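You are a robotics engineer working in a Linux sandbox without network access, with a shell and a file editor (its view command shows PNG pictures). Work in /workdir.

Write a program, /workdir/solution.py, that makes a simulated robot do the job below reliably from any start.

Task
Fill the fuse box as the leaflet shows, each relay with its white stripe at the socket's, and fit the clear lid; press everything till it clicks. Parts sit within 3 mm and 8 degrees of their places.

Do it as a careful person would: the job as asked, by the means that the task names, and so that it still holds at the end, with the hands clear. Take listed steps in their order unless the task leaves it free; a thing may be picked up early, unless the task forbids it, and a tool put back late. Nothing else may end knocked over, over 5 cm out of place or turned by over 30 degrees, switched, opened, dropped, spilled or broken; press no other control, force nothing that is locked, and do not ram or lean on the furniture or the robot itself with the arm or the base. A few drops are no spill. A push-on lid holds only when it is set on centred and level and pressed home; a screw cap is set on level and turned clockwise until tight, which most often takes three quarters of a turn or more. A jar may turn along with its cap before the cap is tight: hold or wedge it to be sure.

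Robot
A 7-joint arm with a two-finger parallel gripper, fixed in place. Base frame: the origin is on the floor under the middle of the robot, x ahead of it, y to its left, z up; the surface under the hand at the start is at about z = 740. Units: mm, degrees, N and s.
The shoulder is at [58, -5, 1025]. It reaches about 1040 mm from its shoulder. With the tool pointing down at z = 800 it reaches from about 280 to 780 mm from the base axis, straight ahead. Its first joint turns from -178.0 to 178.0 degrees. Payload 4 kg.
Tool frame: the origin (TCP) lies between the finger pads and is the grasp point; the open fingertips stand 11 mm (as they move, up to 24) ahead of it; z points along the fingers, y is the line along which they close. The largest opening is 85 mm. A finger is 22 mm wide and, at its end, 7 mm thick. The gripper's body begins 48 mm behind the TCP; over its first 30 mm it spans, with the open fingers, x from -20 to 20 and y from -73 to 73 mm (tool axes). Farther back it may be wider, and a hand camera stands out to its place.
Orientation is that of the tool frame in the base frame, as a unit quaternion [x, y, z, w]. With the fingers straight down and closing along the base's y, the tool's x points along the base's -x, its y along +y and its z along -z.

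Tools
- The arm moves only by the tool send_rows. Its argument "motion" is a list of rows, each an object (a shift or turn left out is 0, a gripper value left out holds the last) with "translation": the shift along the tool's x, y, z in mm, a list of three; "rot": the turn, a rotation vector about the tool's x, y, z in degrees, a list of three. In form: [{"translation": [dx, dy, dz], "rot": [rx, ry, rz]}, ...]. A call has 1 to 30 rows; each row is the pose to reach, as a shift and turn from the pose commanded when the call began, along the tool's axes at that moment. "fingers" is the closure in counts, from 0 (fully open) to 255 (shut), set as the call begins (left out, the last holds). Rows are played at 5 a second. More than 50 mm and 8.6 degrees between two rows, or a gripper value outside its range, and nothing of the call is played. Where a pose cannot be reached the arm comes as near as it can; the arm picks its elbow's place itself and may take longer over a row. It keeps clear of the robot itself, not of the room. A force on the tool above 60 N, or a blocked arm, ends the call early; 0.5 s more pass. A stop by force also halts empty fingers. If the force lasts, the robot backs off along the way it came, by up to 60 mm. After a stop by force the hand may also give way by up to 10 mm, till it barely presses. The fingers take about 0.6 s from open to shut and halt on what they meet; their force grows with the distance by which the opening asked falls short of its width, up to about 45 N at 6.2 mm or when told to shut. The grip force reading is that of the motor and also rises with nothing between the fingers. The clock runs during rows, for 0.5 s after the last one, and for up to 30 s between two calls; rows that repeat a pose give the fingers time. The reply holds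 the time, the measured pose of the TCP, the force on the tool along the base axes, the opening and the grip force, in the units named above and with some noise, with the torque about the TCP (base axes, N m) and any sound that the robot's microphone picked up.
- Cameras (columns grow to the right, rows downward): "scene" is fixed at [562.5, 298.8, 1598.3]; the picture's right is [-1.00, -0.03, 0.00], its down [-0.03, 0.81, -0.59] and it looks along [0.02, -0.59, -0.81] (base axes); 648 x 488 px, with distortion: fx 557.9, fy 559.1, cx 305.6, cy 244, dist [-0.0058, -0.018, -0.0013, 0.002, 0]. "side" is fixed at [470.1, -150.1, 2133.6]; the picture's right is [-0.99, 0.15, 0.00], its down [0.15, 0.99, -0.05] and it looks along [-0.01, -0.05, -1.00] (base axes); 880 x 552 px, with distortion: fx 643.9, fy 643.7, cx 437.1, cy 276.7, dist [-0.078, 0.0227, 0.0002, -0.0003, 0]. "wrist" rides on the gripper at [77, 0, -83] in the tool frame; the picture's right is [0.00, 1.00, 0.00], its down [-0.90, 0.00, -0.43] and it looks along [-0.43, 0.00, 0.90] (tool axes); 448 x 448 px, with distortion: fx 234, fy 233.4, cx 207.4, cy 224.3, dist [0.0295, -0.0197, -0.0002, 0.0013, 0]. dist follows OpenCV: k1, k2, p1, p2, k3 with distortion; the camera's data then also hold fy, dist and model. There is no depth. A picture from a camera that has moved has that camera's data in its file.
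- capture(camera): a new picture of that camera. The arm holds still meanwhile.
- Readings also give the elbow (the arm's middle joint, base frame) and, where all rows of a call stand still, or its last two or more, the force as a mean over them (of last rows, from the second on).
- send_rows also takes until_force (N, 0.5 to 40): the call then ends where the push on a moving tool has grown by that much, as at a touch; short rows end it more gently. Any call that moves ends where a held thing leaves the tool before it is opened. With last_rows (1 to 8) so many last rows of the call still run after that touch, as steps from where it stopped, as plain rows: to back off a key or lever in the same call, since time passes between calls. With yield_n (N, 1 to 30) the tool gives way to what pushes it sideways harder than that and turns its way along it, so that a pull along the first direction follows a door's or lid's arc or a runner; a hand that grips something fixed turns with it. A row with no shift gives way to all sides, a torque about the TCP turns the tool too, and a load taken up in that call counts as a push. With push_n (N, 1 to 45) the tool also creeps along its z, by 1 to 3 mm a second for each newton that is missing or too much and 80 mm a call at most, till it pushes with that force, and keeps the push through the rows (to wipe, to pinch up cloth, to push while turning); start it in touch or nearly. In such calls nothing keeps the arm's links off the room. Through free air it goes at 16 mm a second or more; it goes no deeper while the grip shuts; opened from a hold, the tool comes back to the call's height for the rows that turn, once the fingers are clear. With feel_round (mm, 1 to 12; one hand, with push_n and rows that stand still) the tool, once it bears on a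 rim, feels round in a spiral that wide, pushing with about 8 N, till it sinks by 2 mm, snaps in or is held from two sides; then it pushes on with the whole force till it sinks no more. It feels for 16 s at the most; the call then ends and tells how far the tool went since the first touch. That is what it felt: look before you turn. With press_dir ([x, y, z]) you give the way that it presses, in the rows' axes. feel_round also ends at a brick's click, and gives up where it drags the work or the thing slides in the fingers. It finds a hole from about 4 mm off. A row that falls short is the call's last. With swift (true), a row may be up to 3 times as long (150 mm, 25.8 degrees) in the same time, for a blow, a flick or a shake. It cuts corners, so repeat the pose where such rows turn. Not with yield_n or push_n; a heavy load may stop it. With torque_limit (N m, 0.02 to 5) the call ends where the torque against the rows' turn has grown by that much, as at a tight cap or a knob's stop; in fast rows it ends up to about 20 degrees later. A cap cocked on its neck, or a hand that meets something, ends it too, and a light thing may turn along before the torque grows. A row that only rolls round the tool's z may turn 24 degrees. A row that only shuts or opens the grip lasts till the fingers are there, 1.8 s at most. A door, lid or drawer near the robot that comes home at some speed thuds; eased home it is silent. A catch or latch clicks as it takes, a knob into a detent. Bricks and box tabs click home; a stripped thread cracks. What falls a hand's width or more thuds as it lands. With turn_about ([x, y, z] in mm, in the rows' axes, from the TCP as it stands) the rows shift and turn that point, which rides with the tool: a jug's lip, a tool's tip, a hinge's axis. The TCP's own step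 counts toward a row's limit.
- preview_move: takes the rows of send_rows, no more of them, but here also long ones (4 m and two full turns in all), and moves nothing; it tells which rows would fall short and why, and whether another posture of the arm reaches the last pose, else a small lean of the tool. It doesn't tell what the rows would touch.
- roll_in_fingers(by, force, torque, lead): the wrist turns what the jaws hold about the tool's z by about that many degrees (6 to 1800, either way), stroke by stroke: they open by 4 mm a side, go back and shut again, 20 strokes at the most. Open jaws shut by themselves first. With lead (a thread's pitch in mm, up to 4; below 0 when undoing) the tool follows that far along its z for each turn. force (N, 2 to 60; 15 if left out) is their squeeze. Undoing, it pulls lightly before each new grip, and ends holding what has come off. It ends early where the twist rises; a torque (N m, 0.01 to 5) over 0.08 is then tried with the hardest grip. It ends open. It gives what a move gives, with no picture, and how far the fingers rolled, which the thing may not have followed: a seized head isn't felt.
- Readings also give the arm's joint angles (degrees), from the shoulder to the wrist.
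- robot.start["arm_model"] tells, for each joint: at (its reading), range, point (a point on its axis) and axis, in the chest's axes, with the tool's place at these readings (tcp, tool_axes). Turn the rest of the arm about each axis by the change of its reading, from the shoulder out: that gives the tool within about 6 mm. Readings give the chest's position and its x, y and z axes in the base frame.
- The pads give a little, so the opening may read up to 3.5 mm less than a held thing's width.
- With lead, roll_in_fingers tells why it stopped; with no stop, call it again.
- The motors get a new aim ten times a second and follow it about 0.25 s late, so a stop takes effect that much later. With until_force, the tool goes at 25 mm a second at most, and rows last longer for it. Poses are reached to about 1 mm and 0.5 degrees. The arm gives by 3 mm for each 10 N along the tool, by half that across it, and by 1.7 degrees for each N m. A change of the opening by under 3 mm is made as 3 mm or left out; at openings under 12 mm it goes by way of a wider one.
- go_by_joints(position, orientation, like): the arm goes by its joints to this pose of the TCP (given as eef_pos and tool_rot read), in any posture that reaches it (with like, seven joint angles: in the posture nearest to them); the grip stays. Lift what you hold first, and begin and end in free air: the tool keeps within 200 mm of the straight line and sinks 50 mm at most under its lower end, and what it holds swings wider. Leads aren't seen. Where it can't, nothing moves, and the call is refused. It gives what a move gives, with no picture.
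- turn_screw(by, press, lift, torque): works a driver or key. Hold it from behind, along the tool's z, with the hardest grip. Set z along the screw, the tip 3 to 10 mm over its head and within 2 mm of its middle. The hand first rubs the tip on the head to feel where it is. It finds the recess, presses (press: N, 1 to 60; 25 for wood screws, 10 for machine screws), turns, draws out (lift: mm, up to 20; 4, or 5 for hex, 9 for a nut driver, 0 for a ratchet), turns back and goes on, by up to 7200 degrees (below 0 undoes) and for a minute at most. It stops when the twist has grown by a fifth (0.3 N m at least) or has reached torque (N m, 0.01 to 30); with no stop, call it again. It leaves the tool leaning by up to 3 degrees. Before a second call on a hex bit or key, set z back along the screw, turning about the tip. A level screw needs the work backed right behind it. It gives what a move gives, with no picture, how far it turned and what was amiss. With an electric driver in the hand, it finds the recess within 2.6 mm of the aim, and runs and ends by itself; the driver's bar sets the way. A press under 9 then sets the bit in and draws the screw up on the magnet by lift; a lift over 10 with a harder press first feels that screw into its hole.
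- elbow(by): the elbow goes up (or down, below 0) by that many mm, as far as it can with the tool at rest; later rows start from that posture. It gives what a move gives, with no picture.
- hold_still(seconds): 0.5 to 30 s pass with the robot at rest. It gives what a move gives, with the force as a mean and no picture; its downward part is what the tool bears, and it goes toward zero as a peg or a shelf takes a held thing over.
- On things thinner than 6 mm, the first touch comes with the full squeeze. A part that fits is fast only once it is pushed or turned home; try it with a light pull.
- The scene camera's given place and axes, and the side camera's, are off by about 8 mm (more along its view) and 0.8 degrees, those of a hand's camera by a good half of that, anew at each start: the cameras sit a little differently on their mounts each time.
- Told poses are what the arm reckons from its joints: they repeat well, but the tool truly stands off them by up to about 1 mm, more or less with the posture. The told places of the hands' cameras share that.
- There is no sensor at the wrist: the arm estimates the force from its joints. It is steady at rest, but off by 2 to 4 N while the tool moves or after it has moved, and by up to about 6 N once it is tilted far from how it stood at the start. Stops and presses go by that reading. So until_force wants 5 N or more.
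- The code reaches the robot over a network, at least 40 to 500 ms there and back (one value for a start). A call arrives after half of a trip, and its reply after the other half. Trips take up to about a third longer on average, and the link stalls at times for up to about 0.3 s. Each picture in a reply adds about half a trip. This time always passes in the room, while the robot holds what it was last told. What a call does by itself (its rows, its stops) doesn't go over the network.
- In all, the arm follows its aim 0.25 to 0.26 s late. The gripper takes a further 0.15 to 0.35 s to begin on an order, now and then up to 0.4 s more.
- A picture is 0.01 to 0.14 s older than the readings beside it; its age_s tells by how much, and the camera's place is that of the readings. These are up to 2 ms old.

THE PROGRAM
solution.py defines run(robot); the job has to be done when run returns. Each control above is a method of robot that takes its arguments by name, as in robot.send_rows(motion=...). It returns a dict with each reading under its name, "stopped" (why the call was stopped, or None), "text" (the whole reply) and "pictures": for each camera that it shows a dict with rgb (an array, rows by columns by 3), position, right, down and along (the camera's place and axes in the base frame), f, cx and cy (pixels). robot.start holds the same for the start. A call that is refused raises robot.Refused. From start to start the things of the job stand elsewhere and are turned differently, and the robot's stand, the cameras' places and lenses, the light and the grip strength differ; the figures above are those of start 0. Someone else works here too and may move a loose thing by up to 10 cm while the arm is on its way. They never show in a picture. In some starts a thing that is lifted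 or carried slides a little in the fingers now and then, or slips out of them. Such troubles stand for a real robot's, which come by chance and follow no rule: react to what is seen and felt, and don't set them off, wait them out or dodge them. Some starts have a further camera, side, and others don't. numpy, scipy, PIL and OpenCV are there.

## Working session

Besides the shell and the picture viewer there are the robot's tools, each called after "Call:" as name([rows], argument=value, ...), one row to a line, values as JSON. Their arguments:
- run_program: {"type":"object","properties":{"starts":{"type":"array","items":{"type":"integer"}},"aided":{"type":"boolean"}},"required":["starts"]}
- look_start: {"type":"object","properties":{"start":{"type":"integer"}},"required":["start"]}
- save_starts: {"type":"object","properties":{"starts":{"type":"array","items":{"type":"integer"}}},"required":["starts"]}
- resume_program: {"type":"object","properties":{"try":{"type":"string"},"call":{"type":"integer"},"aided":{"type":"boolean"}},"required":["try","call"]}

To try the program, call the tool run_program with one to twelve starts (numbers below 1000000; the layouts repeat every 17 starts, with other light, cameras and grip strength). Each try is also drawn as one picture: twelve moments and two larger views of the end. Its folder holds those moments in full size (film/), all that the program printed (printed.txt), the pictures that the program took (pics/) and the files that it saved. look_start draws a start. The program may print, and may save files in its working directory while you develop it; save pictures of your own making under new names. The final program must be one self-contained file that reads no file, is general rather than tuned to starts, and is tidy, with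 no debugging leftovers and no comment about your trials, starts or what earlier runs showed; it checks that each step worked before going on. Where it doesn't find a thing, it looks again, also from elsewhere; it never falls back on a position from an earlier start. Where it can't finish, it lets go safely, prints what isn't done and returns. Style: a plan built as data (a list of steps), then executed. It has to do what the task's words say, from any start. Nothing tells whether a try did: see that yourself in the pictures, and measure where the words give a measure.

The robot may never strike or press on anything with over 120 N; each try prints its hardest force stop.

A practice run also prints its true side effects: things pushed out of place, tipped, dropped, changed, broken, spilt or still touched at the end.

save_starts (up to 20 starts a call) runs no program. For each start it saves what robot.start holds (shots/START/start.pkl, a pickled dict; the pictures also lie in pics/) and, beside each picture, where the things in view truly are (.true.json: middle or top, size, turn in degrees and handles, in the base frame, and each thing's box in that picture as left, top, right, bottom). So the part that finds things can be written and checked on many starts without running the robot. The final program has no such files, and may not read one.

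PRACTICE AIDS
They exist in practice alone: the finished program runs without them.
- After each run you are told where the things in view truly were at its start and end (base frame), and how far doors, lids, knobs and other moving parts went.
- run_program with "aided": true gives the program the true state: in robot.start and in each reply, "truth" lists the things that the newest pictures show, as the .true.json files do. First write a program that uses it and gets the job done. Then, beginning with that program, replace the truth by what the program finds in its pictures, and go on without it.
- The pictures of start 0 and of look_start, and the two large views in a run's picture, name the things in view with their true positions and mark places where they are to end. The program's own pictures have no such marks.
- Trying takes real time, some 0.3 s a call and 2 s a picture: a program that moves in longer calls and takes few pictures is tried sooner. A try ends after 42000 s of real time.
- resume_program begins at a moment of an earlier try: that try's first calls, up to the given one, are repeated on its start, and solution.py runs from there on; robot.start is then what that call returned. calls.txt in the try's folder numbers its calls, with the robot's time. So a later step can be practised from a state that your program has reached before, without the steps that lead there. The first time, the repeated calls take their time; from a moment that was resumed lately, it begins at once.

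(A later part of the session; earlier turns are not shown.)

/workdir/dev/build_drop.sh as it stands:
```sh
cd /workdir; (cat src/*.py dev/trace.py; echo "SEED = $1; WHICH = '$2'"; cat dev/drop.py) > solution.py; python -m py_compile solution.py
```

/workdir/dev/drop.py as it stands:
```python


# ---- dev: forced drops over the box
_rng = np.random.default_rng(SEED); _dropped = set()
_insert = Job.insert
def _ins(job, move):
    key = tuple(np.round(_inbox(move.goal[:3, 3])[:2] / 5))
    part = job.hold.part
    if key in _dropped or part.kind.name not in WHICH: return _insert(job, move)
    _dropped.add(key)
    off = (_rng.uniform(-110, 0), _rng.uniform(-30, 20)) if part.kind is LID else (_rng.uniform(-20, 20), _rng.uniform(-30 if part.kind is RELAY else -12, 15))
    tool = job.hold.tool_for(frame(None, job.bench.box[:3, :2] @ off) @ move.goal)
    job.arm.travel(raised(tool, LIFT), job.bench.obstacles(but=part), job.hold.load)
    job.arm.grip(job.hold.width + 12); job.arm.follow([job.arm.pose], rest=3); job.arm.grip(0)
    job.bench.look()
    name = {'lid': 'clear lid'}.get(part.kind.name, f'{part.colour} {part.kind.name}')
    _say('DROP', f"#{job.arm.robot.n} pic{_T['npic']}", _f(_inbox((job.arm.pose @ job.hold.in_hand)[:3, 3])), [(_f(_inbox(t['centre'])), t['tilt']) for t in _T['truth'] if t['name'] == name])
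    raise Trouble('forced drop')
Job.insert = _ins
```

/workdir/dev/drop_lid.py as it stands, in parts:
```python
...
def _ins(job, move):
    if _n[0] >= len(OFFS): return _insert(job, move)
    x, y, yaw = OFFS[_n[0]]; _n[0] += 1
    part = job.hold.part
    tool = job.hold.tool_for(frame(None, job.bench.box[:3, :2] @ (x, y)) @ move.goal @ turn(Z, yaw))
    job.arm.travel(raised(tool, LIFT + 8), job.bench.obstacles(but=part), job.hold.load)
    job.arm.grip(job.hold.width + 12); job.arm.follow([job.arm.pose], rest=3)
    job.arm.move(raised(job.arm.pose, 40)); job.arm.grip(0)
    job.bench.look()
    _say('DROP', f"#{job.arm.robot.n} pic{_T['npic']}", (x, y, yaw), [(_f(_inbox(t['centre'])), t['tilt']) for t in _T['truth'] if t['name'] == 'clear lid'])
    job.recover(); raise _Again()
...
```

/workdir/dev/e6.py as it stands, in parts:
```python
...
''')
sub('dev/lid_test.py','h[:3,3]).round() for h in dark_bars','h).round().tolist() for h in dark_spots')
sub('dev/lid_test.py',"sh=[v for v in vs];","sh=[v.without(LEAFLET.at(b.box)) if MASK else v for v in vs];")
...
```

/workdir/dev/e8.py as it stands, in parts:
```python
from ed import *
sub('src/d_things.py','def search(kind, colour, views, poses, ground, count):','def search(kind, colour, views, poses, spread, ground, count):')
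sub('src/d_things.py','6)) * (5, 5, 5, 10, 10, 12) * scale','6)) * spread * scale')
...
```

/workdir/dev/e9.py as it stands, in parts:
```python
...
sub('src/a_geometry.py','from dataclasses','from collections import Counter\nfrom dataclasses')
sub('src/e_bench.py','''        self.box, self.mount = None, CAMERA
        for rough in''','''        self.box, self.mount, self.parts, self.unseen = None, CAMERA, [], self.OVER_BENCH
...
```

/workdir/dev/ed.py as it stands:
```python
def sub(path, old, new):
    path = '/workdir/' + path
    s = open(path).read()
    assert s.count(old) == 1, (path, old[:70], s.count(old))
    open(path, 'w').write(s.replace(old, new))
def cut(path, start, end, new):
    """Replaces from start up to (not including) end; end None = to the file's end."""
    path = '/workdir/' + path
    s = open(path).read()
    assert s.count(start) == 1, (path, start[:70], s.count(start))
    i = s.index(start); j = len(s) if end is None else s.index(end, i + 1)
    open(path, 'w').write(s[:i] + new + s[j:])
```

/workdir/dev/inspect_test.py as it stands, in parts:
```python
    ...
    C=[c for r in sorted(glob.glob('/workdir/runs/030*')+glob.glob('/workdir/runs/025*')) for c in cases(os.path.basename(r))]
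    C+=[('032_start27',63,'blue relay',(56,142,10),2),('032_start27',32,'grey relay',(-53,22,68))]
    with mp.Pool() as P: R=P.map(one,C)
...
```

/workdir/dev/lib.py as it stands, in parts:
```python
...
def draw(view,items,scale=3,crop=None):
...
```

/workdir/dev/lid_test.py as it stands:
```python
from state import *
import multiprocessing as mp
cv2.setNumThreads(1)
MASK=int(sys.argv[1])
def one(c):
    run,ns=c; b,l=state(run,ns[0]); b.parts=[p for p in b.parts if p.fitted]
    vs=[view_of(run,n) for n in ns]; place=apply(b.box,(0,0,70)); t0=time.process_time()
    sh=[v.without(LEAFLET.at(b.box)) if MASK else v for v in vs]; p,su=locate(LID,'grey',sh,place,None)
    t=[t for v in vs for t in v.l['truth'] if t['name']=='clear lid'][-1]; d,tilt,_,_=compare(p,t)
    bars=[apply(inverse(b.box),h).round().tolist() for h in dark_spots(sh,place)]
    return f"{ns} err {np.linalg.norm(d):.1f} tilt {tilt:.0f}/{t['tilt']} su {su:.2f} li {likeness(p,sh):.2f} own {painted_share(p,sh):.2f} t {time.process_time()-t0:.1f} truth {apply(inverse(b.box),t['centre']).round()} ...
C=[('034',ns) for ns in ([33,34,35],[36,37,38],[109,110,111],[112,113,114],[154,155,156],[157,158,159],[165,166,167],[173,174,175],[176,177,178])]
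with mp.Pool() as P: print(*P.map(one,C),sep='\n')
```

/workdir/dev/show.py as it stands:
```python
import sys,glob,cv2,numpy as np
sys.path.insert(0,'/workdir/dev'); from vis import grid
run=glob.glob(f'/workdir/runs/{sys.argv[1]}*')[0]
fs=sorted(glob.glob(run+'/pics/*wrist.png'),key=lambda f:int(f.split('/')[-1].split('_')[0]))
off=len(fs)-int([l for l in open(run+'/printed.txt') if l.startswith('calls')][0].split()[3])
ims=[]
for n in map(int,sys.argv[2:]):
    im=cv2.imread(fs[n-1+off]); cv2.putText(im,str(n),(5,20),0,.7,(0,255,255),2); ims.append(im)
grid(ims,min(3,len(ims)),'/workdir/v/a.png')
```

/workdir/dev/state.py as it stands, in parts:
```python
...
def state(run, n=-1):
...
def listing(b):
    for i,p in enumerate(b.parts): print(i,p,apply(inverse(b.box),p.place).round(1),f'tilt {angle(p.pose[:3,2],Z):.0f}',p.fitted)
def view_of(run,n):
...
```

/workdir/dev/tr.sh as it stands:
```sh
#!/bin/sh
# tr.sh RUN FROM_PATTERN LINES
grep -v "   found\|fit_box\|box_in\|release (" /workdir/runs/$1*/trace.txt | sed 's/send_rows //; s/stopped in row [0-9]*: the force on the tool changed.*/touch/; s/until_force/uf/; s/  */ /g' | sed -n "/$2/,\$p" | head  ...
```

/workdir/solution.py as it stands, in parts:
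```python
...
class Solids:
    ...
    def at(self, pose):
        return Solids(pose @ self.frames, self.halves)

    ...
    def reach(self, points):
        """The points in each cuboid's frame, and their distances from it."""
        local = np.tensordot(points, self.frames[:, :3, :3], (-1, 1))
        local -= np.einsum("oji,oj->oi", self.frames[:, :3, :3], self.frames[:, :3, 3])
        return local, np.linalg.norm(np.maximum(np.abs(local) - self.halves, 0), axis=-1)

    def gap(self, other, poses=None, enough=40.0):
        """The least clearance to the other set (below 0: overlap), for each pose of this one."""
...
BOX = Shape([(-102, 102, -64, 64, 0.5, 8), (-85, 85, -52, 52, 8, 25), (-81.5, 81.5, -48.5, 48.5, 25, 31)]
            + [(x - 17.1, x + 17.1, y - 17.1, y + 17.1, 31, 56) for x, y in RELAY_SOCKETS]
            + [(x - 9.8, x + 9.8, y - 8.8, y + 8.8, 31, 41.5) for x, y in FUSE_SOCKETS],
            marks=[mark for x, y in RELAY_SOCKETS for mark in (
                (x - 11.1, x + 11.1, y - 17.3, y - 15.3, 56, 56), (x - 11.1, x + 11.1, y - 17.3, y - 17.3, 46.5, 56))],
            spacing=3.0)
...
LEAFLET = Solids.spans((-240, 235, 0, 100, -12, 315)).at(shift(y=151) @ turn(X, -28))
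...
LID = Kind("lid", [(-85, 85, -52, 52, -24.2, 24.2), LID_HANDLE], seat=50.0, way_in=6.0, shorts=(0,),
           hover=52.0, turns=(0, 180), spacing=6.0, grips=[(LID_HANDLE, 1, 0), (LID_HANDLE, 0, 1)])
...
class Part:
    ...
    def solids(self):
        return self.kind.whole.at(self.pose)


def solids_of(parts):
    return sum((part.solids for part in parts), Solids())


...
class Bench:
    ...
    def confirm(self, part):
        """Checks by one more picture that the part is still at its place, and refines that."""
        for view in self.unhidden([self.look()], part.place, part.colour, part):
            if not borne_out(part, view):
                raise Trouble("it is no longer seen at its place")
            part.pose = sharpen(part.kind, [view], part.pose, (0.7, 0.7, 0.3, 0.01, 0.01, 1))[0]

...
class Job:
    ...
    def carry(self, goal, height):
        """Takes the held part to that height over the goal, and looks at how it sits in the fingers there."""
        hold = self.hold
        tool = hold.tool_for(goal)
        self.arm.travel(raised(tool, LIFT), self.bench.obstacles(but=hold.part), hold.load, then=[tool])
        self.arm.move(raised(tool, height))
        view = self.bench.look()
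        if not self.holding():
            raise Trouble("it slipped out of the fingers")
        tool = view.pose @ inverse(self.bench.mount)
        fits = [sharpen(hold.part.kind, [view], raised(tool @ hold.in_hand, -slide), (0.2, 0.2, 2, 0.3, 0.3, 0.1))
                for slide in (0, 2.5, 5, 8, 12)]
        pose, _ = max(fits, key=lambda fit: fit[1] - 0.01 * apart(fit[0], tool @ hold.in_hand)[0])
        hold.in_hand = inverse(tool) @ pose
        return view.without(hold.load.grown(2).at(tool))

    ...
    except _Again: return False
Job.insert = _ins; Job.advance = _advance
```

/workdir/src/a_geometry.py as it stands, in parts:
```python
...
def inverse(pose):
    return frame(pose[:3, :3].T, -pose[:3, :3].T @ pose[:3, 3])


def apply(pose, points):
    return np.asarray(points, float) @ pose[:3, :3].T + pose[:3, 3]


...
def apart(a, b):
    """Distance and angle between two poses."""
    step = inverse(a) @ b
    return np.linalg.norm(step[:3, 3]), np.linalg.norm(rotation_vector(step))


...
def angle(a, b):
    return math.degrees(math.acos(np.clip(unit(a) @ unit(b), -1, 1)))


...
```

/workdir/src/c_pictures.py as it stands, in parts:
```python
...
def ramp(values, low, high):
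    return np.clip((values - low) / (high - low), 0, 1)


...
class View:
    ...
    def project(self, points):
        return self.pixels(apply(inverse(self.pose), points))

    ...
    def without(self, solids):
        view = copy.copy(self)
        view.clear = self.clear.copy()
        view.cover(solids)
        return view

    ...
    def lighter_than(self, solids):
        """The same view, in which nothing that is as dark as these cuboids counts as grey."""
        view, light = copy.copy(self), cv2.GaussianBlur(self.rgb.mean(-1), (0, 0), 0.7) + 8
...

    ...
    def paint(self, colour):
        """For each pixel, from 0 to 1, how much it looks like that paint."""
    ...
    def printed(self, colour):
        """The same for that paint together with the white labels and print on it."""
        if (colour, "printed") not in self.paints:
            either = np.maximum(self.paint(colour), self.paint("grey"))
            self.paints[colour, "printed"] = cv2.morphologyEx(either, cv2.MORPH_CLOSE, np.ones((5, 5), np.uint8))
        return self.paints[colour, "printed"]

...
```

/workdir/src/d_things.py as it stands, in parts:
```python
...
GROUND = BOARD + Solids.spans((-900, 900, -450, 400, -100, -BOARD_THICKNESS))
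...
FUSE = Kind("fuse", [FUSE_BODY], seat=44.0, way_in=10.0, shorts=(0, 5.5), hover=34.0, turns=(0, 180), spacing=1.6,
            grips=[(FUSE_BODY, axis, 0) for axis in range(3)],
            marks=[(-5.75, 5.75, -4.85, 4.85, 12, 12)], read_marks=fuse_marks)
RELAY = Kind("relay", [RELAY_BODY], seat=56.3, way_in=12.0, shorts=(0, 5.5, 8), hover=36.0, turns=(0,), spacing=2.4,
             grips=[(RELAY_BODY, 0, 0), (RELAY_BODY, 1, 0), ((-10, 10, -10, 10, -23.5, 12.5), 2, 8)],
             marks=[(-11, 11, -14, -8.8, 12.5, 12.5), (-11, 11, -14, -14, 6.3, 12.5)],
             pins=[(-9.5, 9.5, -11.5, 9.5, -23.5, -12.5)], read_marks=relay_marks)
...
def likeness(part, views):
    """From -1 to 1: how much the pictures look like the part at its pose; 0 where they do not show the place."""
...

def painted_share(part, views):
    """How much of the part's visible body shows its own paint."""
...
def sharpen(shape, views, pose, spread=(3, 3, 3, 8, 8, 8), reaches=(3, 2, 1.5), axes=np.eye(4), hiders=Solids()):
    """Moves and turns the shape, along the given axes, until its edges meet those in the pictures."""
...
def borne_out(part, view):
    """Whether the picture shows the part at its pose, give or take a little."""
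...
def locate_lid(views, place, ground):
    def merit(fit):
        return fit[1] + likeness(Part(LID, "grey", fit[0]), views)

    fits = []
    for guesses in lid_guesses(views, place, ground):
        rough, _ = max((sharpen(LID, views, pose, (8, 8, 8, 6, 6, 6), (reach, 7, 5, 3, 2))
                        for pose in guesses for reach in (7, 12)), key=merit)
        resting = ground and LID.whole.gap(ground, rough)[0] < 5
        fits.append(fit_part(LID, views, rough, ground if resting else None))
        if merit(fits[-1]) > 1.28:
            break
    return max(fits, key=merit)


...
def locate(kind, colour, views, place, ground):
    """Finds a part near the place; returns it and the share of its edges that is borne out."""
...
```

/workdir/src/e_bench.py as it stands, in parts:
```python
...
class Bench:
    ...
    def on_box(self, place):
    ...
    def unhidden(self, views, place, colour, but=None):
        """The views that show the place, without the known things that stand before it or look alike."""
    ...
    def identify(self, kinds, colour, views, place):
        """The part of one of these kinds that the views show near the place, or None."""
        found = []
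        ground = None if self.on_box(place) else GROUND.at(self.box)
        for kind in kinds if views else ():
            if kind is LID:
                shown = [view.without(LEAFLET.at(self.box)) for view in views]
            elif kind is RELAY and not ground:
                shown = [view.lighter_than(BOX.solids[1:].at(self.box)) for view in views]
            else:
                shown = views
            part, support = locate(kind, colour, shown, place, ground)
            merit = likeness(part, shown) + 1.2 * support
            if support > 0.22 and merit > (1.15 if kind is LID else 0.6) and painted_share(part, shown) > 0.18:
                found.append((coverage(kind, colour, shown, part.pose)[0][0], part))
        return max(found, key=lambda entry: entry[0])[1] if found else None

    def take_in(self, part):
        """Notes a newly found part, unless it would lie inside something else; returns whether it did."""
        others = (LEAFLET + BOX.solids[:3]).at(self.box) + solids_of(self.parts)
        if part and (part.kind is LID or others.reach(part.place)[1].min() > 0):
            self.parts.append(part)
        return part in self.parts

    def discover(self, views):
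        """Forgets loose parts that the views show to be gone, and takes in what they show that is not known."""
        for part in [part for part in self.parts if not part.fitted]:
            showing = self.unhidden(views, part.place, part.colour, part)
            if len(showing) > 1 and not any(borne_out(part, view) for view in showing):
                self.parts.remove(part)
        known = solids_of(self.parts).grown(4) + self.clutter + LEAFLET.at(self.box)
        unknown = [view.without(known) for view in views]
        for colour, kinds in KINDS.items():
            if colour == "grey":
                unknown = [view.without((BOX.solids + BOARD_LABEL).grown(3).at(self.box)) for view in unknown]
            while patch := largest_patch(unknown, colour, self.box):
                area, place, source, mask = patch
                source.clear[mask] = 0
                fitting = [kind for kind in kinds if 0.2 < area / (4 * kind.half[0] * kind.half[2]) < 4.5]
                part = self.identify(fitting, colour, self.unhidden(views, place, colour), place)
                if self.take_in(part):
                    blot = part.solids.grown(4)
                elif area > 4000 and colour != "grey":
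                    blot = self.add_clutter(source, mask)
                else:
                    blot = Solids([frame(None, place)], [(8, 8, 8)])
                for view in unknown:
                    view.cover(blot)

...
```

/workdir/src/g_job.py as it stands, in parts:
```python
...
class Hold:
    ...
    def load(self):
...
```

Call:
resume_program(try="030_start27", call=683, aided=true)

```text
start 27: the program ran to its end; ended at 1941 s after 320 calls; force stops 0; side effects: none; picture: runs/035_start27/film.png
truly, at the start (base frame, mm): grey relay middle [641.0, -153.0, 767.0], turned -135.0 degrees; blue relay middle [513.0, -155.0, 754.0], turned -104.0 degrees; grey relay middle [640.0, -41.0, 754.0], turned -82.0 degrees; orange relay middle [598.0, -195.0, 767.0], turned -135.0 degrees; yellow fuse middle [293.0, -555.0, 755.0], turned 32.0 degrees; red fuse middle [421.0, -520.0, 761.0], turned -135.0 degrees; green fuse middle [299.0, -624.0, 755.0], turned -168.0 degrees; pink fuse middle [308.0, -384.0, 751.0], turned 53.0 degrees; green fuse middle [303.0, -439.0, 755.0], turned 110.0 degrees; blue fuse middle [179.0, -523.0, 753.0], turned 82.0 degrees; pink fuse middle [338.0, -540.0, 755.0], turned -57.0 degrees; clear lid middle [745.0, -246.0, 781.0], turned -34.0 degrees; engine fuse box middle [524.0, -411.0, 777.0], turned -135.0 degrees; fuse box board middle [513.0, -400.0, 744.0], turned -135.0 degrees; white fuse middle [386.0, -556.0, 761.0], turned -135.0 degrees
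truly, at the end (base frame, mm): grey relay middle [583.0, -389.0, 800.0], turned -135.0 degrees; blue relay middle [556.0, -416.0, 800.0], turned -135.0 degrees; grey relay middle [529.0, -443.0, 800.0], turned -135.0 degrees; orange relay middle [502.0, -470.0, 800.0], turned -135.0 degrees; yellow fuse middle [552.0, -345.0, 793.0], turned 45.0 degrees; red fuse middle [536.0, -361.0, 793.0], turned -135.0 degrees; green fuse middle [490.0, -408.0, 793.0], turned 45.0 degrees; pink fuse middle [505.0, -392.0, 793.0], turned 45.0 degrees; green fuse middle [521.0, -377.0, 793.0], turned 45.0 degrees; blue fuse middle [474.0, -423.0, 793.0], turned 45.0 degrees; pink fuse middle [459.0, -439.0, 793.0], turned 45.0 degrees; clear lid middle [500.0, -185.0, 772.0], turned 27.0 degrees; engine fuse box middle [524.0, -411.0, 777.0], turned -135.0 degrees; fuse box board middle [513.0, -400.0, 744.0], turned -135.0 degrees; white fuse middle [386.0, -556.0, 761.0], turned -135.0 degrees
clear lid: it is not where it was
clear lid: it is not where it was
clear lid: it is not where it was
clear lid: it is not where it was
clear lid: it is not where it was
clear lid: it is not where it was
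clear lid: it is not where it was
clear lid: it is not where it was
clear lid: it is not where it was
clear lid: it is not where it was
clear lid: it is not where it was
clear lid: it is not where it was
clear lid: it is not where it was
clear lid: it is not where it was
not done: clear lid
calls 320 pictures 127 cpu 138
```

```bash
cd /workdir; dev/tr.sh 035_start27 "STEP clear" 40 190 | grep -v elbow; grep -o "pic[0-9]*" runs/035_start27/trace.txt | tail -1
```

```text
[1325] STEP clear lid
[1356] inspect #60 pic30 clear lid (-212.0,18.7,31.4) tilt 0 ERR (-0.5,0.4,-0.3) tilt 0 yaw 0 13
[1356] pick cost 2.6 w 14.0 op 32.0 tilt 0>0 to (0.0,0.0,50.0) up 1 short 0
[1364] confirm pic31 clear lid (-212.1,18.1,31.2) tilt 0 ERR (-0.7,-0.3,-0.5) tilt 0 yaw 0
[1381] DROP #76 pic32 (-25, 15, -10) [('(-28.3,53.0,70.7)', 24)]
[1410] inspect #91 pic38 clear lid (-28.4,53.3,69.3) tilt 23 ERR (-0.0,0.4,-1.4) tilt 24 yaw -0 13
[1410] pick cost 8.4 w 48.0 op 66.0 tilt 21>20 to (0.0,0.0,50.0) up 1 short 0
[1420] confirm pic39 clear lid (-28.0,52.9,69.3) tilt 23 ERR (0.3,-0.0,-1.4) tilt 24 yaw 0
[1439] DROP #110 pic40 (-90, -30, -20) [('(-142.9,-176.1,22.7)', 180)]
[1492] TROUBLE in inspect it is not where it was
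[1527] TROUBLE in inspect it is not where it was
[1560] TROUBLE in inspect it is not where it was
[1595] TROUBLE in inspect it is not where it was
[1628] TROUBLE in inspect it is not where it was
[1661] TROUBLE in inspect it is not where it was
[1695] TROUBLE in inspect it is not where it was
[1728] TROUBLE in inspect it is not where it was
[1763] TROUBLE in inspect it is not where it was
[1796] TROUBLE in inspect it is not where it was
[1831] TROUBLE in inspect it is not where it was
[1863] TROUBLE in inspect it is not where it was
[1898] TROUBLE in inspect it is not where it was
[1936] TROUBLE in inspect it is not where it was
pic40
```

```bash
cd /workdir; for r in runs/030* runs/025* runs/023*; do echo $r $(grep -h "slipped\|no longer\|not where\|met some\|closed to\|not felt\|not go\|not seen\|not click" $r/printed.txt | sed 's/it slipped out of the fingers/SLIP/; s/it is not where it was/GONE/; s/it is no longer seen at its place/MOVED/' | tr '\n' ';'); done | cut -c1-230; (cat src/*.py dev/trace.py; echo "SEED = 1; OFFS = [(-10,-5,4),(0,0,0),(-4,6,0)]"; cat dev/drop_lid.py | sed 's/LIFT + 8/LIFT - 2/') > solution.py; python -m py_compile solution.py
```

```text
runs/030_start21
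runs/030_start24
runs/030_start25 orange relay into A/C: GONE;
runs/030_start26 grey relay into LAMP: GONE;
runs/030_start27
runs/030_start28
runs/025_start15 orange relay into A/C: it does not go into its socket;red 50 A fuse: GONE;red 50 A fuse: GONE;
runs/025_start18
runs/025_start20
runs/025_start23 grey relay into HORN: GONE;
runs/023_start14
runs/023_start15 grey relay into HORN: MOVED;grey relay into HORN: GONE;
runs/023_start18
runs/023_start19 second pink 30 A fuse: the fingers closed to 0.0 mm, not 14 mm;second pink 30 A fuse: GONE;
runs/023_start20 grey relay into LAMP: GONE;
runs/023_start23
```

Call:
resume_program(try="030_start27", call=683, aided=true)

```text
start 27: the program ran to its end; ended at 1993 s after 280 calls; force stops 0; side effects: none; picture: runs/036_start27/film.png
truly, at the start (base frame, mm): grey relay middle [641.0, -153.0, 767.0], turned -135.0 degrees; blue relay middle [513.0, -155.0, 754.0], turned -104.0 degrees; grey relay middle [640.0, -41.0, 754.0], turned -82.0 degrees; orange relay middle [598.0, -195.0, 767.0], turned -135.0 degrees; yellow fuse middle [293.0, -555.0, 755.0], turned 32.0 degrees; red fuse middle [421.0, -520.0, 761.0], turned -135.0 degrees; green fuse middle [299.0, -624.0, 755.0], turned -168.0 degrees; pink fuse middle [308.0, -384.0, 751.0], turned 53.0 degrees; green fuse middle [303.0, -439.0, 755.0], turned 110.0 degrees; blue fuse middle [179.0, -523.0, 753.0], turned 82.0 degrees; pink fuse middle [338.0, -540.0, 755.0], turned -57.0 degrees; clear lid middle [745.0, -246.0, 781.0], turned -34.0 degrees; engine fuse box middle [524.0, -411.0, 777.0], turned -135.0 degrees; fuse box board middle [513.0, -400.0, 744.0], turned -135.0 degrees; white fuse middle [386.0, -556.0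, 761.0], turned -135.0 degrees
truly, at the end (base frame, mm): grey relay middle [583.0, -389.0, 800.0], turned -135.0 degrees; blue relay middle [556.0, -416.0, 800.0], turned -135.0 degrees; grey relay middle [529.0, -443.0, 800.0], turned -135.0 degrees; orange relay middle [502.0, -470.0, 800.0], turned -135.0 degrees; yellow fuse middle [552.0, -346.0, 793.0], turned 45.0 degrees; red fuse middle [536.0, -361.0, 793.0], turned -135.0 degrees; green fuse middle [490.0, -408.0, 793.0], turned 45.0 degrees; pink fuse middle [505.0, -392.0, 793.0], turned 45.0 degrees; green fuse middle [521.0, -377.0, 793.0], turned 45.0 degrees; blue fuse middle [474.0, -423.0, 793.0], turned 45.0 degrees; pink fuse middle [459.0, -439.0, 793.0], turned 45.0 degrees; clear lid middle [399.0, -285.0, 772.0], turned 45.0 degrees; white fuse middle [386.0, -556.0, 761.0], turned -135.0 degrees; engine fuse box middle [524.0, -411.0, 777.0], turned -135.0 degrees; fuse box board middle [513.0, -400.0, 744.0], turned -135.0 degrees
clear lid: it is not where it was
clear lid: it is not where it was
clear lid: it is not where it was
clear lid: it is not where it was
clear lid: it is not where it was
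clear lid: it is not where it was
clear lid: it is not where it was
clear lid: it is not where it was
clear lid: it is not where it was
clear lid: it is not where it was
clear lid: it is not where it was
clear lid: it is not where it was
clear lid: it is not where it was
clear lid: it is not where it was
not done: clear lid
calls 280 pictures 116 cpu 252
```

```bash
cd /workdir; dev/tr.sh 036_start27 "STEP clear" 14 190 | grep -v elbow; python dev/show.py 036_start27 31 32 33
```

```text
[1327] STEP clear lid
[1358] inspect #61 pic30 clear lid (-211.8,18.6,31.3) tilt 0 ERR (-0.3,0.6,-0.7) tilt 0 yaw 0 13
[1358] pick cost 2.6 w 14.0 op 32.0 tilt 0>0 to (0.0,-0.0,50.0) up 1 short 0
[1366] confirm pic31 clear lid (-212.0,18.1,31.1) tilt 0 ERR (-0.5,0.1,-1.0) tilt 0 yaw 0
[1384] DROP #76 pic32 (-10, -5, 4) [('(-0.7,-177.1,23.1)', 180)]
[1422] TROUBLE in inspect it is not where it was
[1460] TROUBLE in inspect it is not where it was
[1504] TROUBLE in inspect it is not where it was
[1547] TROUBLE in inspect it is not where it was
```

View /workdir/v/a.png

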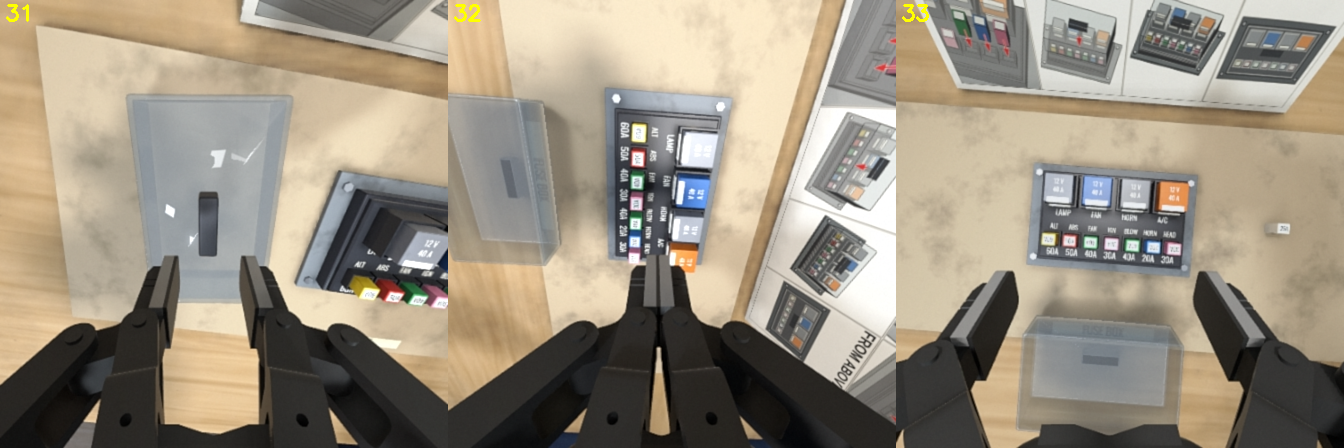

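```bash
cd /workdir; for r in runs/030* runs/025* runs/023*; do echo $r $(grep -v "^calls\|^all parts\|^$" $r/printed.txt | cut -c1-62 | tr '\n' ';'); done | cut -c1-330; dev/tr.sh 030_start26 "STEP clear" 14 170
```

```text
runs/030_start21 first pink 30 A fuse: stopped in row 5: the held thing left th;
runs/030_start24
runs/030_start25 orange relay into A/C: it is not where it was;
runs/030_start26 grey relay into LAMP: it is not where it was;second green 40 A fuse: stopped in row 12: the held thing left;clear lid: stopped in row 3: the held thing left the tool; the;
runs/030_start27
runs/030_start28 first pink 30 A fuse: stopped in row 22: the held thing left t;
runs/025_start15 orange relay into A/C: it does not go into its socket;red 50 A fuse: stopped in row 3: the held thing left the tool;;the posture stays as it is: it found no way there; nothing mov;red 50 A fuse: it is not where it was;red 50 A fuse: it is not where it was;the posture stays as it is: it found no way there; nothin
runs/025_start18 the posture stays as it is: it found no way there; nothing mov;the posture stays as it is: it found no way there; nothing mov;
runs/025_start20
runs/025_start23 grey relay into HORN: it is not where it was;grey relay into HORN: there is no way to grip it;first green 40 A fuse: stopped in row 12: the arm was blocked;;the posture stays as it is: it found no way there; nothing mov;
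runs/023_start14
runs/023_start15 grey relay into HORN: it is no longer seen at its place;grey relay into HORN: it is not where it was;stopped: too many tries; not done: grey relay into HORN, orang;
runs/023_start18 grey relay into HORN: there is no way to grip it;grey relay into HORN: there is no way to grip it;grey relay into HORN: there is no way to grip it;grey relay into HORN: there is no way to grip it;grey relay into HORN: there is no way to grip it;grey relay into HORN: there is no way to grip it;grey relay into HOR
runs/023_start19 blue relay into FAN: stopped in row 3: the held thing left the;first pink 30 A fuse: stopped in row 1: the held thing left th;blue 20 A fuse: stopped in row 24: the held thing left the too;second pink 30 A fuse: the fingers closed to 0.0 mm, not 14 mm;second pink 30 A fuse: it is not where it was;
runs/023_start20 grey relay into LAMP: it is not where it was;grey relay into HORN: it found no way there; nothing moved;while getting clear: it found no way there; nothing moved;while getting clear: it found no way there; nothing moved;while getting clear: it found no way there; nothing moved;stopped: the hand cannot get clear;
runs/023_start23 blue relay into FAN: it found no way there; nothing moved;while getting clear: there is no free way to a pose;while getting clear: there is no free way to a pose;while getting clear: there is no free way to a pose;stopped: the hand cannot get clear; not done: blue relay into ;
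[1662] STEP clear lid
[1664] #886 elbow {} (66.4,-25.8,128.5) F (-2.2,0.1,-1.2) op 85.2 
[1680] inspect #892 pic177 clear lid (-228.0,0.4,31.4) tilt 0 ERR (-0.1,-0.2,-0.8) tilt 0 yaw 0 17
[1680] pick cost 2.5 w 14.0 op 32.0 tilt 0>0 to (0.0,0.0,50.0) up 1 short 0
[1685] confirm pic178 clear lid (-228.2,0.6,31.2) tilt 0 ERR (-0.3,-0.1,-1.0) tilt 0 yaw -0
[1693] #902 {} (-228.7,0.3,135.7) F (-1.2,-1.6,1.6) op 0.0 stopped in row 3: the held thing left the tool; the commanded pose is 
[1694] TROUBLE in pick stopped in row 3: the held thing left the tool; the commanded pose is now the measured one
[1710] SURVEY ['grey fuse(199.6,5.2,11.3)', 'grey relay(-253.2,-37.8,17.3)', 'grey fuse(5.4,-61.9,9.5)', 'grey fuse(12.0,-139.2,7.3)', 'grey relay(55.6,-47.3,21.3)', 'lid
[1710] #910 elbow {} (-234.1,-4.7,142.0) F (-2.0,1.6,-0.5) op 84.9 
[1725] inspect #917 pic184 clear lid (-227.6,6.5,31.5) tilt 0 ERR (0.2,0.8,-0.8) tilt 0 yaw 0 17
[1725] pick cost 2.5 w 14.0 op 32.0 tilt 0>0 to (0.0,0.0,50.0) up 1 short 0
[1734] confirm pic185 clear lid (-228.3,6.2,31.3) tilt 0 ERR (-0.4,0.6,-0.9) tilt 0 yaw 0
[1753] carry #933 pic186 clear lid (-0.4,0.8,105.3) tilt 0 ERR (0.4,0.0,-1.9) tilt 0 yaw -0 op 13.9 shift (-0.0,0.0,4.0) 0.0
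[1760] #939 {'uf': 6.0} (0.7,-0.4,105.7) F (-1.9,0.4,1.0) op 13.9 touch
```

```bash
cd /workdir/dev; cat > e10.py <<'E'
from ed import *
cut('src/e_bench.py','    def take_in(','    def discover(','''    def take_in(self, part):
        """Notes a newly found part, unless it would lie inside something else; returns whether it did."""
        if part is None:
            return False
        in_box = part.solids[0].gap(BOX.solids[:3].at(self.box))[0] < -4
        in_other = (LEAFLET.at(self.box) + solids_of(self.parts)).reach(part.place)[1].min() == 0
        if part.kind is LID or not (in_box or in_other):
            self.parts.append(part)
        return part in self.parts

''')
E
python e10.py; cd ..; rm -rf keep/src_037; cp -r src keep/src_037; sh dev/build_drop.sh 2 "relay fuse"; sed -i 's/^Job.insert = _ins$/Job.insert = _ins; MOVES_PER_STEP += 2; TROUBLES_PER_STEP += 1/' solution.py
```

```text
(no output)
```

Call:
run_program(starts=[24], aided=true)

```text
start 24: the program ran to its end; ended at 1219 s after 596 calls; force stops 0; side effects: none; picture: runs/037_start24/film.png
truly, at the start (base frame, mm): grey relay middle [711.0, -153.0, 767.0], turned -135.0 degrees; blue relay middle [566.0, -166.0, 754.0], turned -16.0 degrees; grey relay middle [742.0, -78.0, 763.0], turned 40.0 degrees; orange relay middle [669.0, -195.0, 767.0], turned -135.0 degrees; yellow fuse middle [380.0, -576.0, 755.0], turned -28.0 degrees; red fuse middle [472.0, -524.0, 755.0], turned 178.0 degrees; green fuse middle [371.0, -699.0, 752.0], turned 100.0 degrees; pink fuse middle [433.0, -438.0, 755.0], turned 143.0 degrees; green fuse middle [321.0, -450.0, 753.0], turned 73.0 degrees; blue fuse middle [301.0, -549.0, 755.0], turned 77.0 degrees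; pink fuse middle [399.0, -599.0, 755.0], turned -158.0 degrees; clear lid middle [782.0, -266.0, 781.0], turned -135.0 degrees
truly, at the end (base frame, mm): grey relay middle [690.0, -329.0, 767.0], turned 9.0 degrees; blue relay middle [548.0, -349.0, 772.0], turned -134.0 degrees; grey relay middle [654.0, -390.0, 800.0], turned -135.0 degrees; orange relay middle [669.0, -195.0, 767.0], turned -135.0 degrees; yellow fuse middle [380.0, -576.0, 755.0], turned -28.0 degrees; red fuse middle [472.0, -524.0, 755.0], turned 178.0 degrees; green fuse middle [371.0, -699.0, 752.0], turned 100.0 degrees; pink fuse middle [433.0, -438.0, 755.0], turned 143.0 degrees; green fuse middle [321.0, -450.0, 752.0], turned 73.0 degrees; blue fuse middle [301.0, -549.0, 755.0], turned 77.0 degrees; pink fuse middle [399.0, -599.0, 755.0], turned -158.0 degrees; clear lid middle [785.0, -265.0, 781.0], turned -134.0 degrees; white fuse middle [457.0, -556.0, 761.0], turned -135.0 degrees
grey relay into LAMP: forced drop
blue relay into FAN: forced drop
blue relay into FAN: it is not where it was
blue relay into FAN: it is not where it was
blue relay into FAN: it is not where it was
blue relay into FAN: it is not where it was
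blue relay into FAN: it is not where it was
blue relay into FAN: it is not where it was
blue relay into FAN: it is not where it was
blue relay into FAN: it is not where it was
blue relay into FAN: it is nowhere to be seen
not done: blue relay into FAN, grey relay into HORN, orange relay into A/C, yellow 60 A fuse, red 50 A fuse, first green 40 A fuse, first pink 30 A fuse, second green 40 A fuse, blue 20 A fuse, second pink 30 A fuse, clear lid
calls 596 pictures 210 cpu 143
```

```bash
cd /workdir; dev/tr.sh 037_start24 "STEP grey" 50 150 | grep -v "elbow\|touch" | sed 's/SURVEY.*/SURVEY/'; cd dev; python - <<'E'
from state import *
L=pickle.load(open('/workdir/runs/037_start24/looks.pkl','rb'))
last=None
for l in L:
    s=[(c,k,apply(inverse(l['box']),p[:3,3]).round().tolist(),round(angle(p[:3,2],Z))) for k,c,p,f,h in l['parts'] if k=='relay' and c=='blue']
    if s!=last and 40<l['n']<85: print(l['n'],s,[(apply(inverse(l['box']),t['centre']).round().tolist(),t['tilt']) for t in l['truth'] if t['name']=='blue relay'])
    last=s
E
```

```text
[66] STEP grey relay into LAMP
[102] inspect #46 pic21 grey relay (-265.0,-100.6,17.7) tilt 0 ERR (-0.2,0.1,-0.0) tilt 0 yaw 0 14
[102] pick cost 4.3 w 28.0 op 46.0 tilt 5>5 to (-57.0,27.0,56.3) up 1 short 0
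[108] confirm pic22 grey relay (-264.7,-100.5,17.7) tilt 0 ERR (0.2,0.1,-0.1) tilt 0 yaw 0
[127] DROP #62 pic23 (-66.4,10.0,115.6) [('(-125.8,9.2,17.7)', 180), ('(-339.8,-131.9,13.7)', 90)]
[127] TROUBLE in advance forced drop
[144] SURVEY
[162] inspect #77 pic29 grey relay (-340.2,-131.7,13.3) tilt 90 ERR (-0.4,0.2,-0.4) tilt 90 yaw -28 14
[162] pick cost 4.1 w 28.0 op 46.0 tilt 0>0 to (-75.0,-125.0,14.0) up 0 short 0.0
[169] confirm pic30 grey relay (-339.9,-131.6,13.2) tilt 90 ERR (-0.2,0.2,-0.5) tilt 90 yaw -30
[189] carry #91 pic31 grey relay (-80.1,-125.9,53.5) tilt 90 ERR (0.1,0.6,-0.2) tilt 90 yaw 21 op 27.9 shift (-0.0,0.0,0.2) 0.0
[217] inspect #104 pic34 grey relay (-80.4,-124.0,13.1) tilt 90 ERR (0.5,0.3,-0.6) tilt 90 yaw 16 13
[217] pick cost 6.4 w 28.0 op 46.0 tilt 35>55 to (-25.0,-125.0,23.5) up 1 short 0.0
[230] confirm pic35 grey relay (-80.9,-124.1,13.1) tilt 90 ERR (0.0,0.2,-0.6) tilt 90 yaw -18
[252] carry #121 pic36 grey relay (-24.7,-125.1,57.6) tilt 0 ERR (0.4,-0.2,-1.1) tilt 0 yaw 0 op 27.9 shift (-0.1,-0.1,0.1) 0.0
[277] inspect #133 pic39 grey relay (-25.7,-125.2,17.5) tilt 0 ERR (0.1,0.4,-0.2) tilt 0 yaw -1 13
[277] pick cost 4.8 w 28.0 op 46.0 tilt 5>5 to (-57.0,27.0,56.3) up 1 short 0
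[284] confirm pic40 grey relay (-25.9,-125.1,17.5) tilt 0 ERR (-0.0,0.5,-0.2) tilt 0 yaw -0
[305] carry #148 pic41 grey relay (-56.3,26.6,86.8) tilt 0 ERR (0.2,0.2,-0.9) tilt 0 yaw -0 op 27.9 shift (0.0,0.0,0.3) 0.0
[330] set_in True (-0.0,0.2,3.5)
[333] height pic42 4.9 grey relay (-57.0,27.0,50.8) tilt 0 ERR (0.2,-0.1,-4.9) tilt 0 yaw -0
[333] FINGERTIPS
[355] height pic43 -0.9 grey relay (-57.0,27.0,50.8) tilt 0 ERR (0.2,-0.1,0.1) tilt 0 yaw -0
[355] STEP blue relay into FAN
[372] inspect #178 pic46 blue relay (-153.1,-193.4,4.4) tilt 90 ERR (-0.1,0.4,-0.3) tilt 90 yaw 21 13
[372] pick cost 3.0 w 28.0 op 46.0 tilt 0>0 to (-50.0,-125.0,14.0) up 0 short 0.0
[377] confirm pic47 blue relay (-152.8,-193.3,4.3) tilt 90 ERR (0.1,0.4,-0.4) tilt 90 yaw 19
[398] carry #194 pic48 blue relay (-44.7,-125.1,53.7) tilt 90 ERR (0.2,-0.1,-1.1) tilt 90 yaw -5 op 27.9 shift (-0.1,-0.0,0.5) 0.0
[424] inspect #205 pic51 blue relay (-44.5,-124.9,13.7) tilt 90 ERR (0.4,0.1,-0.0) tilt 90 yaw -17 13
[424] pick cost 6.2 w 28.0 op 46.0 tilt 45>45 to (-50.0,-125.0,23.5) up 1 short 0.0
[432] confirm pic52 blue relay (-44.5,-124.9,13.7) tilt 90 ERR (0.4,0.1,-0.0) tilt 90 yaw 1
[454] carry #219 pic53 blue relay (-49.8,-125.4,57.5) tilt 0 ERR (0.1,0.3,-0.2) tilt 0 yaw -0 op 27.9 shift (-0.0,0.0,-0.0) 0.0
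[478] inspect #231 pic56 blue relay (-50.5,-125.0,17.5) tilt 0 ERR (0.1,-0.1,-0.2) tilt 0 yaw -1 13
[478] pick cost 6.2 w 28.0 op 46.0 tilt 5>5 to (-19.0,27.0,56.3) up 1 short 0
47 [('blue', 'relay', [-150.0, -198.0, 4.0], 90)] [([-153.0, -194.0, 5.0], 90)]
49 [('blue', 'relay', [-50.0, -125.0, 13.0], 90)] [([-45.0, -125.0, 14.0], 90)]
52 [('blue', 'relay', [-50.0, -125.0, 14.0], 90)] [([-45.0, -125.0, 14.0], 90)]
54 [('blue', 'relay', [-50.0, -125.0, 23.0], 0)] [([-51.0, -125.0, 18.0], 0)]
59 [] [([-11.0, -77.0, 23.0], 149)]
62 [('blue', 'relay', [-11.0, -74.0, 16.0], 149)] [([-11.0, -77.0, 23.0], 149)]
65 [] [([-11.0, -77.0, 23.0], 149)]
78 [('blue', 'relay', [-11.0, -73.0, 18.0], 147)] [([-11.0, -77.0, 23.0], 149)]
81 [] [([-11.0, -77.0, 23.0], 149)]
```

```bash
cd /workdir/dev; cat > t1.py <<'E'
from state import *
run,ns,colour,kind=sys.argv[1],eval(sys.argv[2]),sys.argv[3],eval(sys.argv[4])
b,l=state(run,ns[0])
vs=[view_of(run,n) for n in ns]
ps=[p for p in b.parts if p.colour==colour and p.kind is kind and not p.fitted]
p=min(ps,key=lambda p:angle(p.place-vs[0].eye,vs[0].pose[:3,2]))
print([ (str(q),apply(inverse(b.box),q.place).round().tolist()) for q in b.parts if np.linalg.norm(q.place-p.place)<90])
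sh=b.unhidden(vs,p.place,colour,p); print(len(sh))
f,s=locate(kind,colour,sh,p.place,None if b.on_box(p.place) else GROUND.at(b.box)); print(apply(inverse(b.box),f.place),angle(f.pose[:3,2],Z),s,likeness(f,sh),painted_share(f,sh),[borne_out(f,v) for v in sh], b.identify([kind],colour,sh,p.place))
for v in sh:
    pose,su=sharpen(kind,[v],f.pose,(1,1,.5,.5,.5,2),(3,2,1.5)); print(apart(pose,f.pose),su,likeness(f,[v]))
cv2.imwrite('/workdir/v/a.png',np.hstack([draw(v,[(kind,f.pose,(0,255,255))],4,(f.place,55)) for v in sh]))
E
python t1.py 037 "(62,63,64)" blue RELAY
```

```text
[('blue relay', [-11.0, -74.0, 16.0])]
3
[ -6.79 -60.21  12.54] 179.9999761248493 0.14742569654781384 0.8607378353711527 0.6111803712185052 [np.False_, np.True_, np.True_] None
(np.float64(0.3441674919215756), np.float64(0.08312639988674905)) 0.11123981636482033 0.9045822471463736
(np.float64(0.3366266250376463), np.float64(0.13992614134593842)) 0.2006015288215992 0.8247076554125176
(np.float64(0.24215249311000697), np.float64(0.03454272777490367)) 0.14324705708708704 0.863020954233622
```

View /workdir/v/a.png

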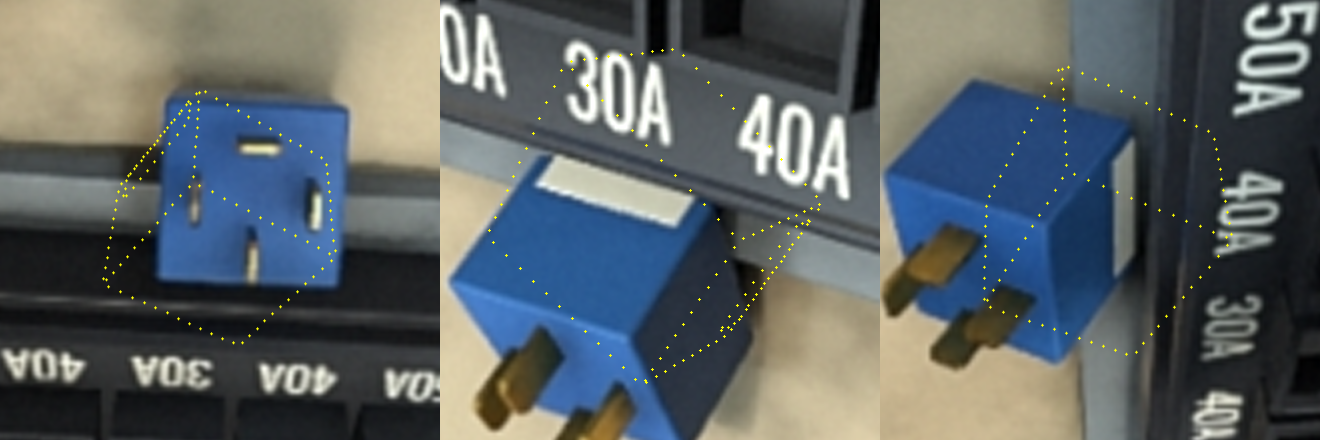

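```bash
cd /workdir/dev; cat > e11.py <<'E'
from ed import *
sub('src/c_pictures.py','''            either = np.maximum(self.paint(colour), self.paint("grey"))
''','''            nearby = cv2.dilate(cv2.blur(self.paint(colour), (3, 3)), np.ones((17, 17), np.uint8))
            either = np.maximum(self.paint(colour), self.paint("grey") * ramp(nearby, 0.2, 0.5).astype(np.float32))
''')
cut('src/e_bench.py','        ground = None if self.on_box(place)','            part, support = locate(','''        for kind in kinds if views else ():
            shown, ground = views, (GROUND + BOX.solids[:3]).at(self.box)
            if kind is LID:
                shown, ground = [view.without(LEAFLET.at(self.box)) for view in views], GROUND.at(self.box)
            elif self.on_box(place):
                ground = None
            if kind is RELAY and self.on_box(place):
                shown = [view.lighter_than(BOX.solids[1:].at(self.box)) for view in views]
''')
sub('src/d_things.py','resting = ground and LID.whole','resting = LID.whole')
sub('dev/lid_test.py',"sh,place,None)","sh,place,GROUND.at(b.box))")
sub('dev/inspect_test.py',"(-53,22,68))]","(-53,22,68)),('037_start24',64,'blue relay',(-11,-77,23)),('037_start24',80,'blue relay',(-11,-77,23))]")
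sub('dev/inspect_test.py',"R[-2:]","R[-4:]")
E
python e11.py; OMP_NUM_THREADS=1 python inspect_test.py; OMP_NUM_THREADS=1 python survey_test.py 02 030 032 037
```

```text
266 mean err 0.6586602241244355 time 0.5618627940676689
fuse [0.28 0.39 0.5  0.57 0.74]
grey relay [0.31 0.43 0.53 0.57 0.69]
relay [0.31 0.46 0.54 0.6  0.79]
lid [0.36 0.36 0.39 0.46 0.49]
('032_start27', 63, 'blue relay', (56, 142, 10), 2) [ 1.42 -0.06  1.    0.    0.59]
('032_start27', 32, 'grey relay', (-53, 22, 68)) [ 0.36 -1.61  1.    0.    0.61]
('037_start24', 64, 'blue relay', (-11, -77, 23)) [ 1.13 -0.72  1.    0.    0.56]
('037_start24', 80, 'blue relay', (-11, -77, 23)) [ 0.92 -0.13  1.    0.    0.55]
037_start24
   18s
   EXTRA grey fuse[  -5. -134.   13.] su 0.54 li 0.66 own 0.68 riv 0.00
18 mean time 17.28357173338889
blue fuse     err 1.2 su 0.54 li 0.91 own 0.77 rival 0.00
blue relay    err 1.3 su 0.47 li 0.88 own 0.73 rival 0.02
clear lid     err 1.8 su 0.40 li 0.90 own 0.77 rival 0.00
green fuse    err 1.4 su 0.40 li 0.40 own 0.35 rival 0.00
grey relay    err 1.5 su 0.44 li 0.87 own 0.72 rival 0.05
orange relay  err 1.1 su 0.52 li 0.38 own 0.51 rival 0.03
pink fuse     err 1.6 su 0.45 li 0.76 own 0.73 rival 0.03
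red fuse      err 1.9 su 0.47 li 0.28 own 0.46 rival 0.09
white fuse    err 1.6 su 0.48 li 0.74 own 0.55 rival 0.00
yellow fuse   err 2.0 su 0.51 li 0.56 own 0.73 rival 0.02
```

```bash
cd /workdir/dev; cat > t4.py <<'E'
from state import *
b,l=state('037',19); listing(b)
p=[p for p in b.parts if p.kind is FUSE and p.colour=='grey' and apply(inverse(b.box),p.place)[1]<-100][0]
vs=[view_of('037',n) for n in range(3,19)]
for v in vs: v.pose=v.pose@inverse(v.l['mount'])@l['mount']
sh=b.unhidden(vs,p.place,'grey',p)
cv2.imwrite('/workdir/v/a.png',np.vstack([np.hstack([draw(v,[(FUSE,p.pose,(0,0,255))],3,(p.place,50)) for v in sh]),np.hstack([cv2.cvtColor(cv2.resize(cv2.getRectSubPix((v.paint('grey')*255).astype(np.uint8),(100,100),tuple(map(float,v.project(p.place)))),(300,300)),cv2.COLOR_GRAY2BGR) for v in sh])]))
E
python t4.py | grep grey
```

```text
10 grey relay [-265.  -100.6   23.1] tilt 0 False
11 grey relay [-345.4 -131.5   13.5] tilt 90 False
12 grey fuse [200.    5.2  11.4] tilt 0 False
13 grey fuse [  -5.1 -134.3   13.5] tilt 45 False
```

View /workdir/v/a.png

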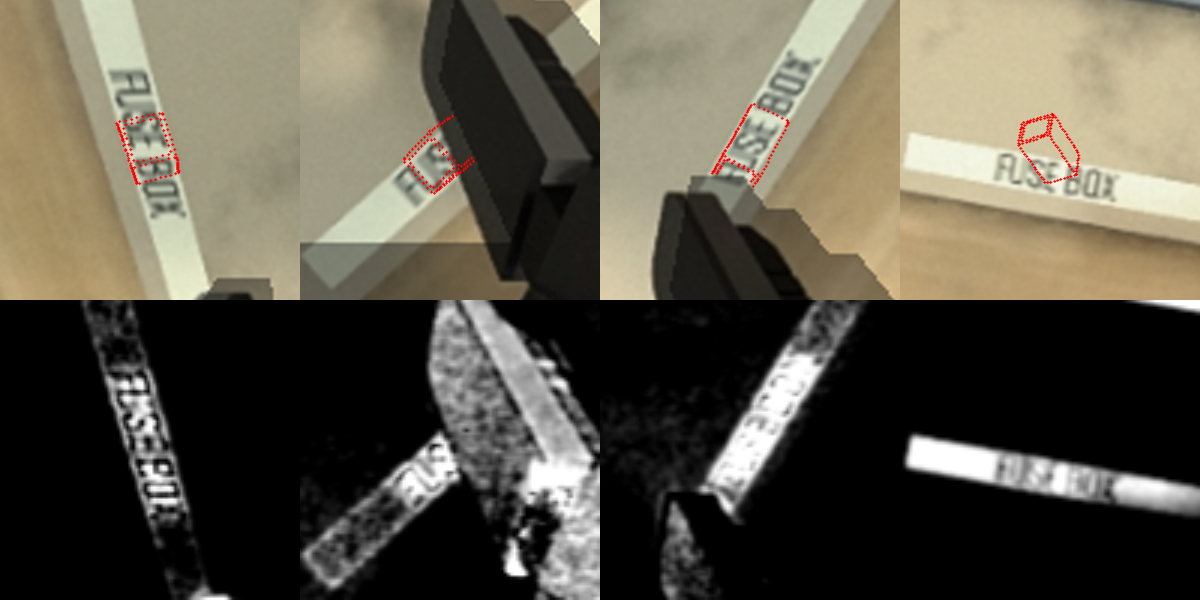

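```bash
cd /workdir; sh dev/build_drop.sh 2 "relay fuse"; sed -i 's/^Job.insert = _ins$/Job.insert = _ins; MOVES_PER_STEP += 2; TROUBLES_PER_STEP += 1/' solution.py
```

```text
(no output)
```

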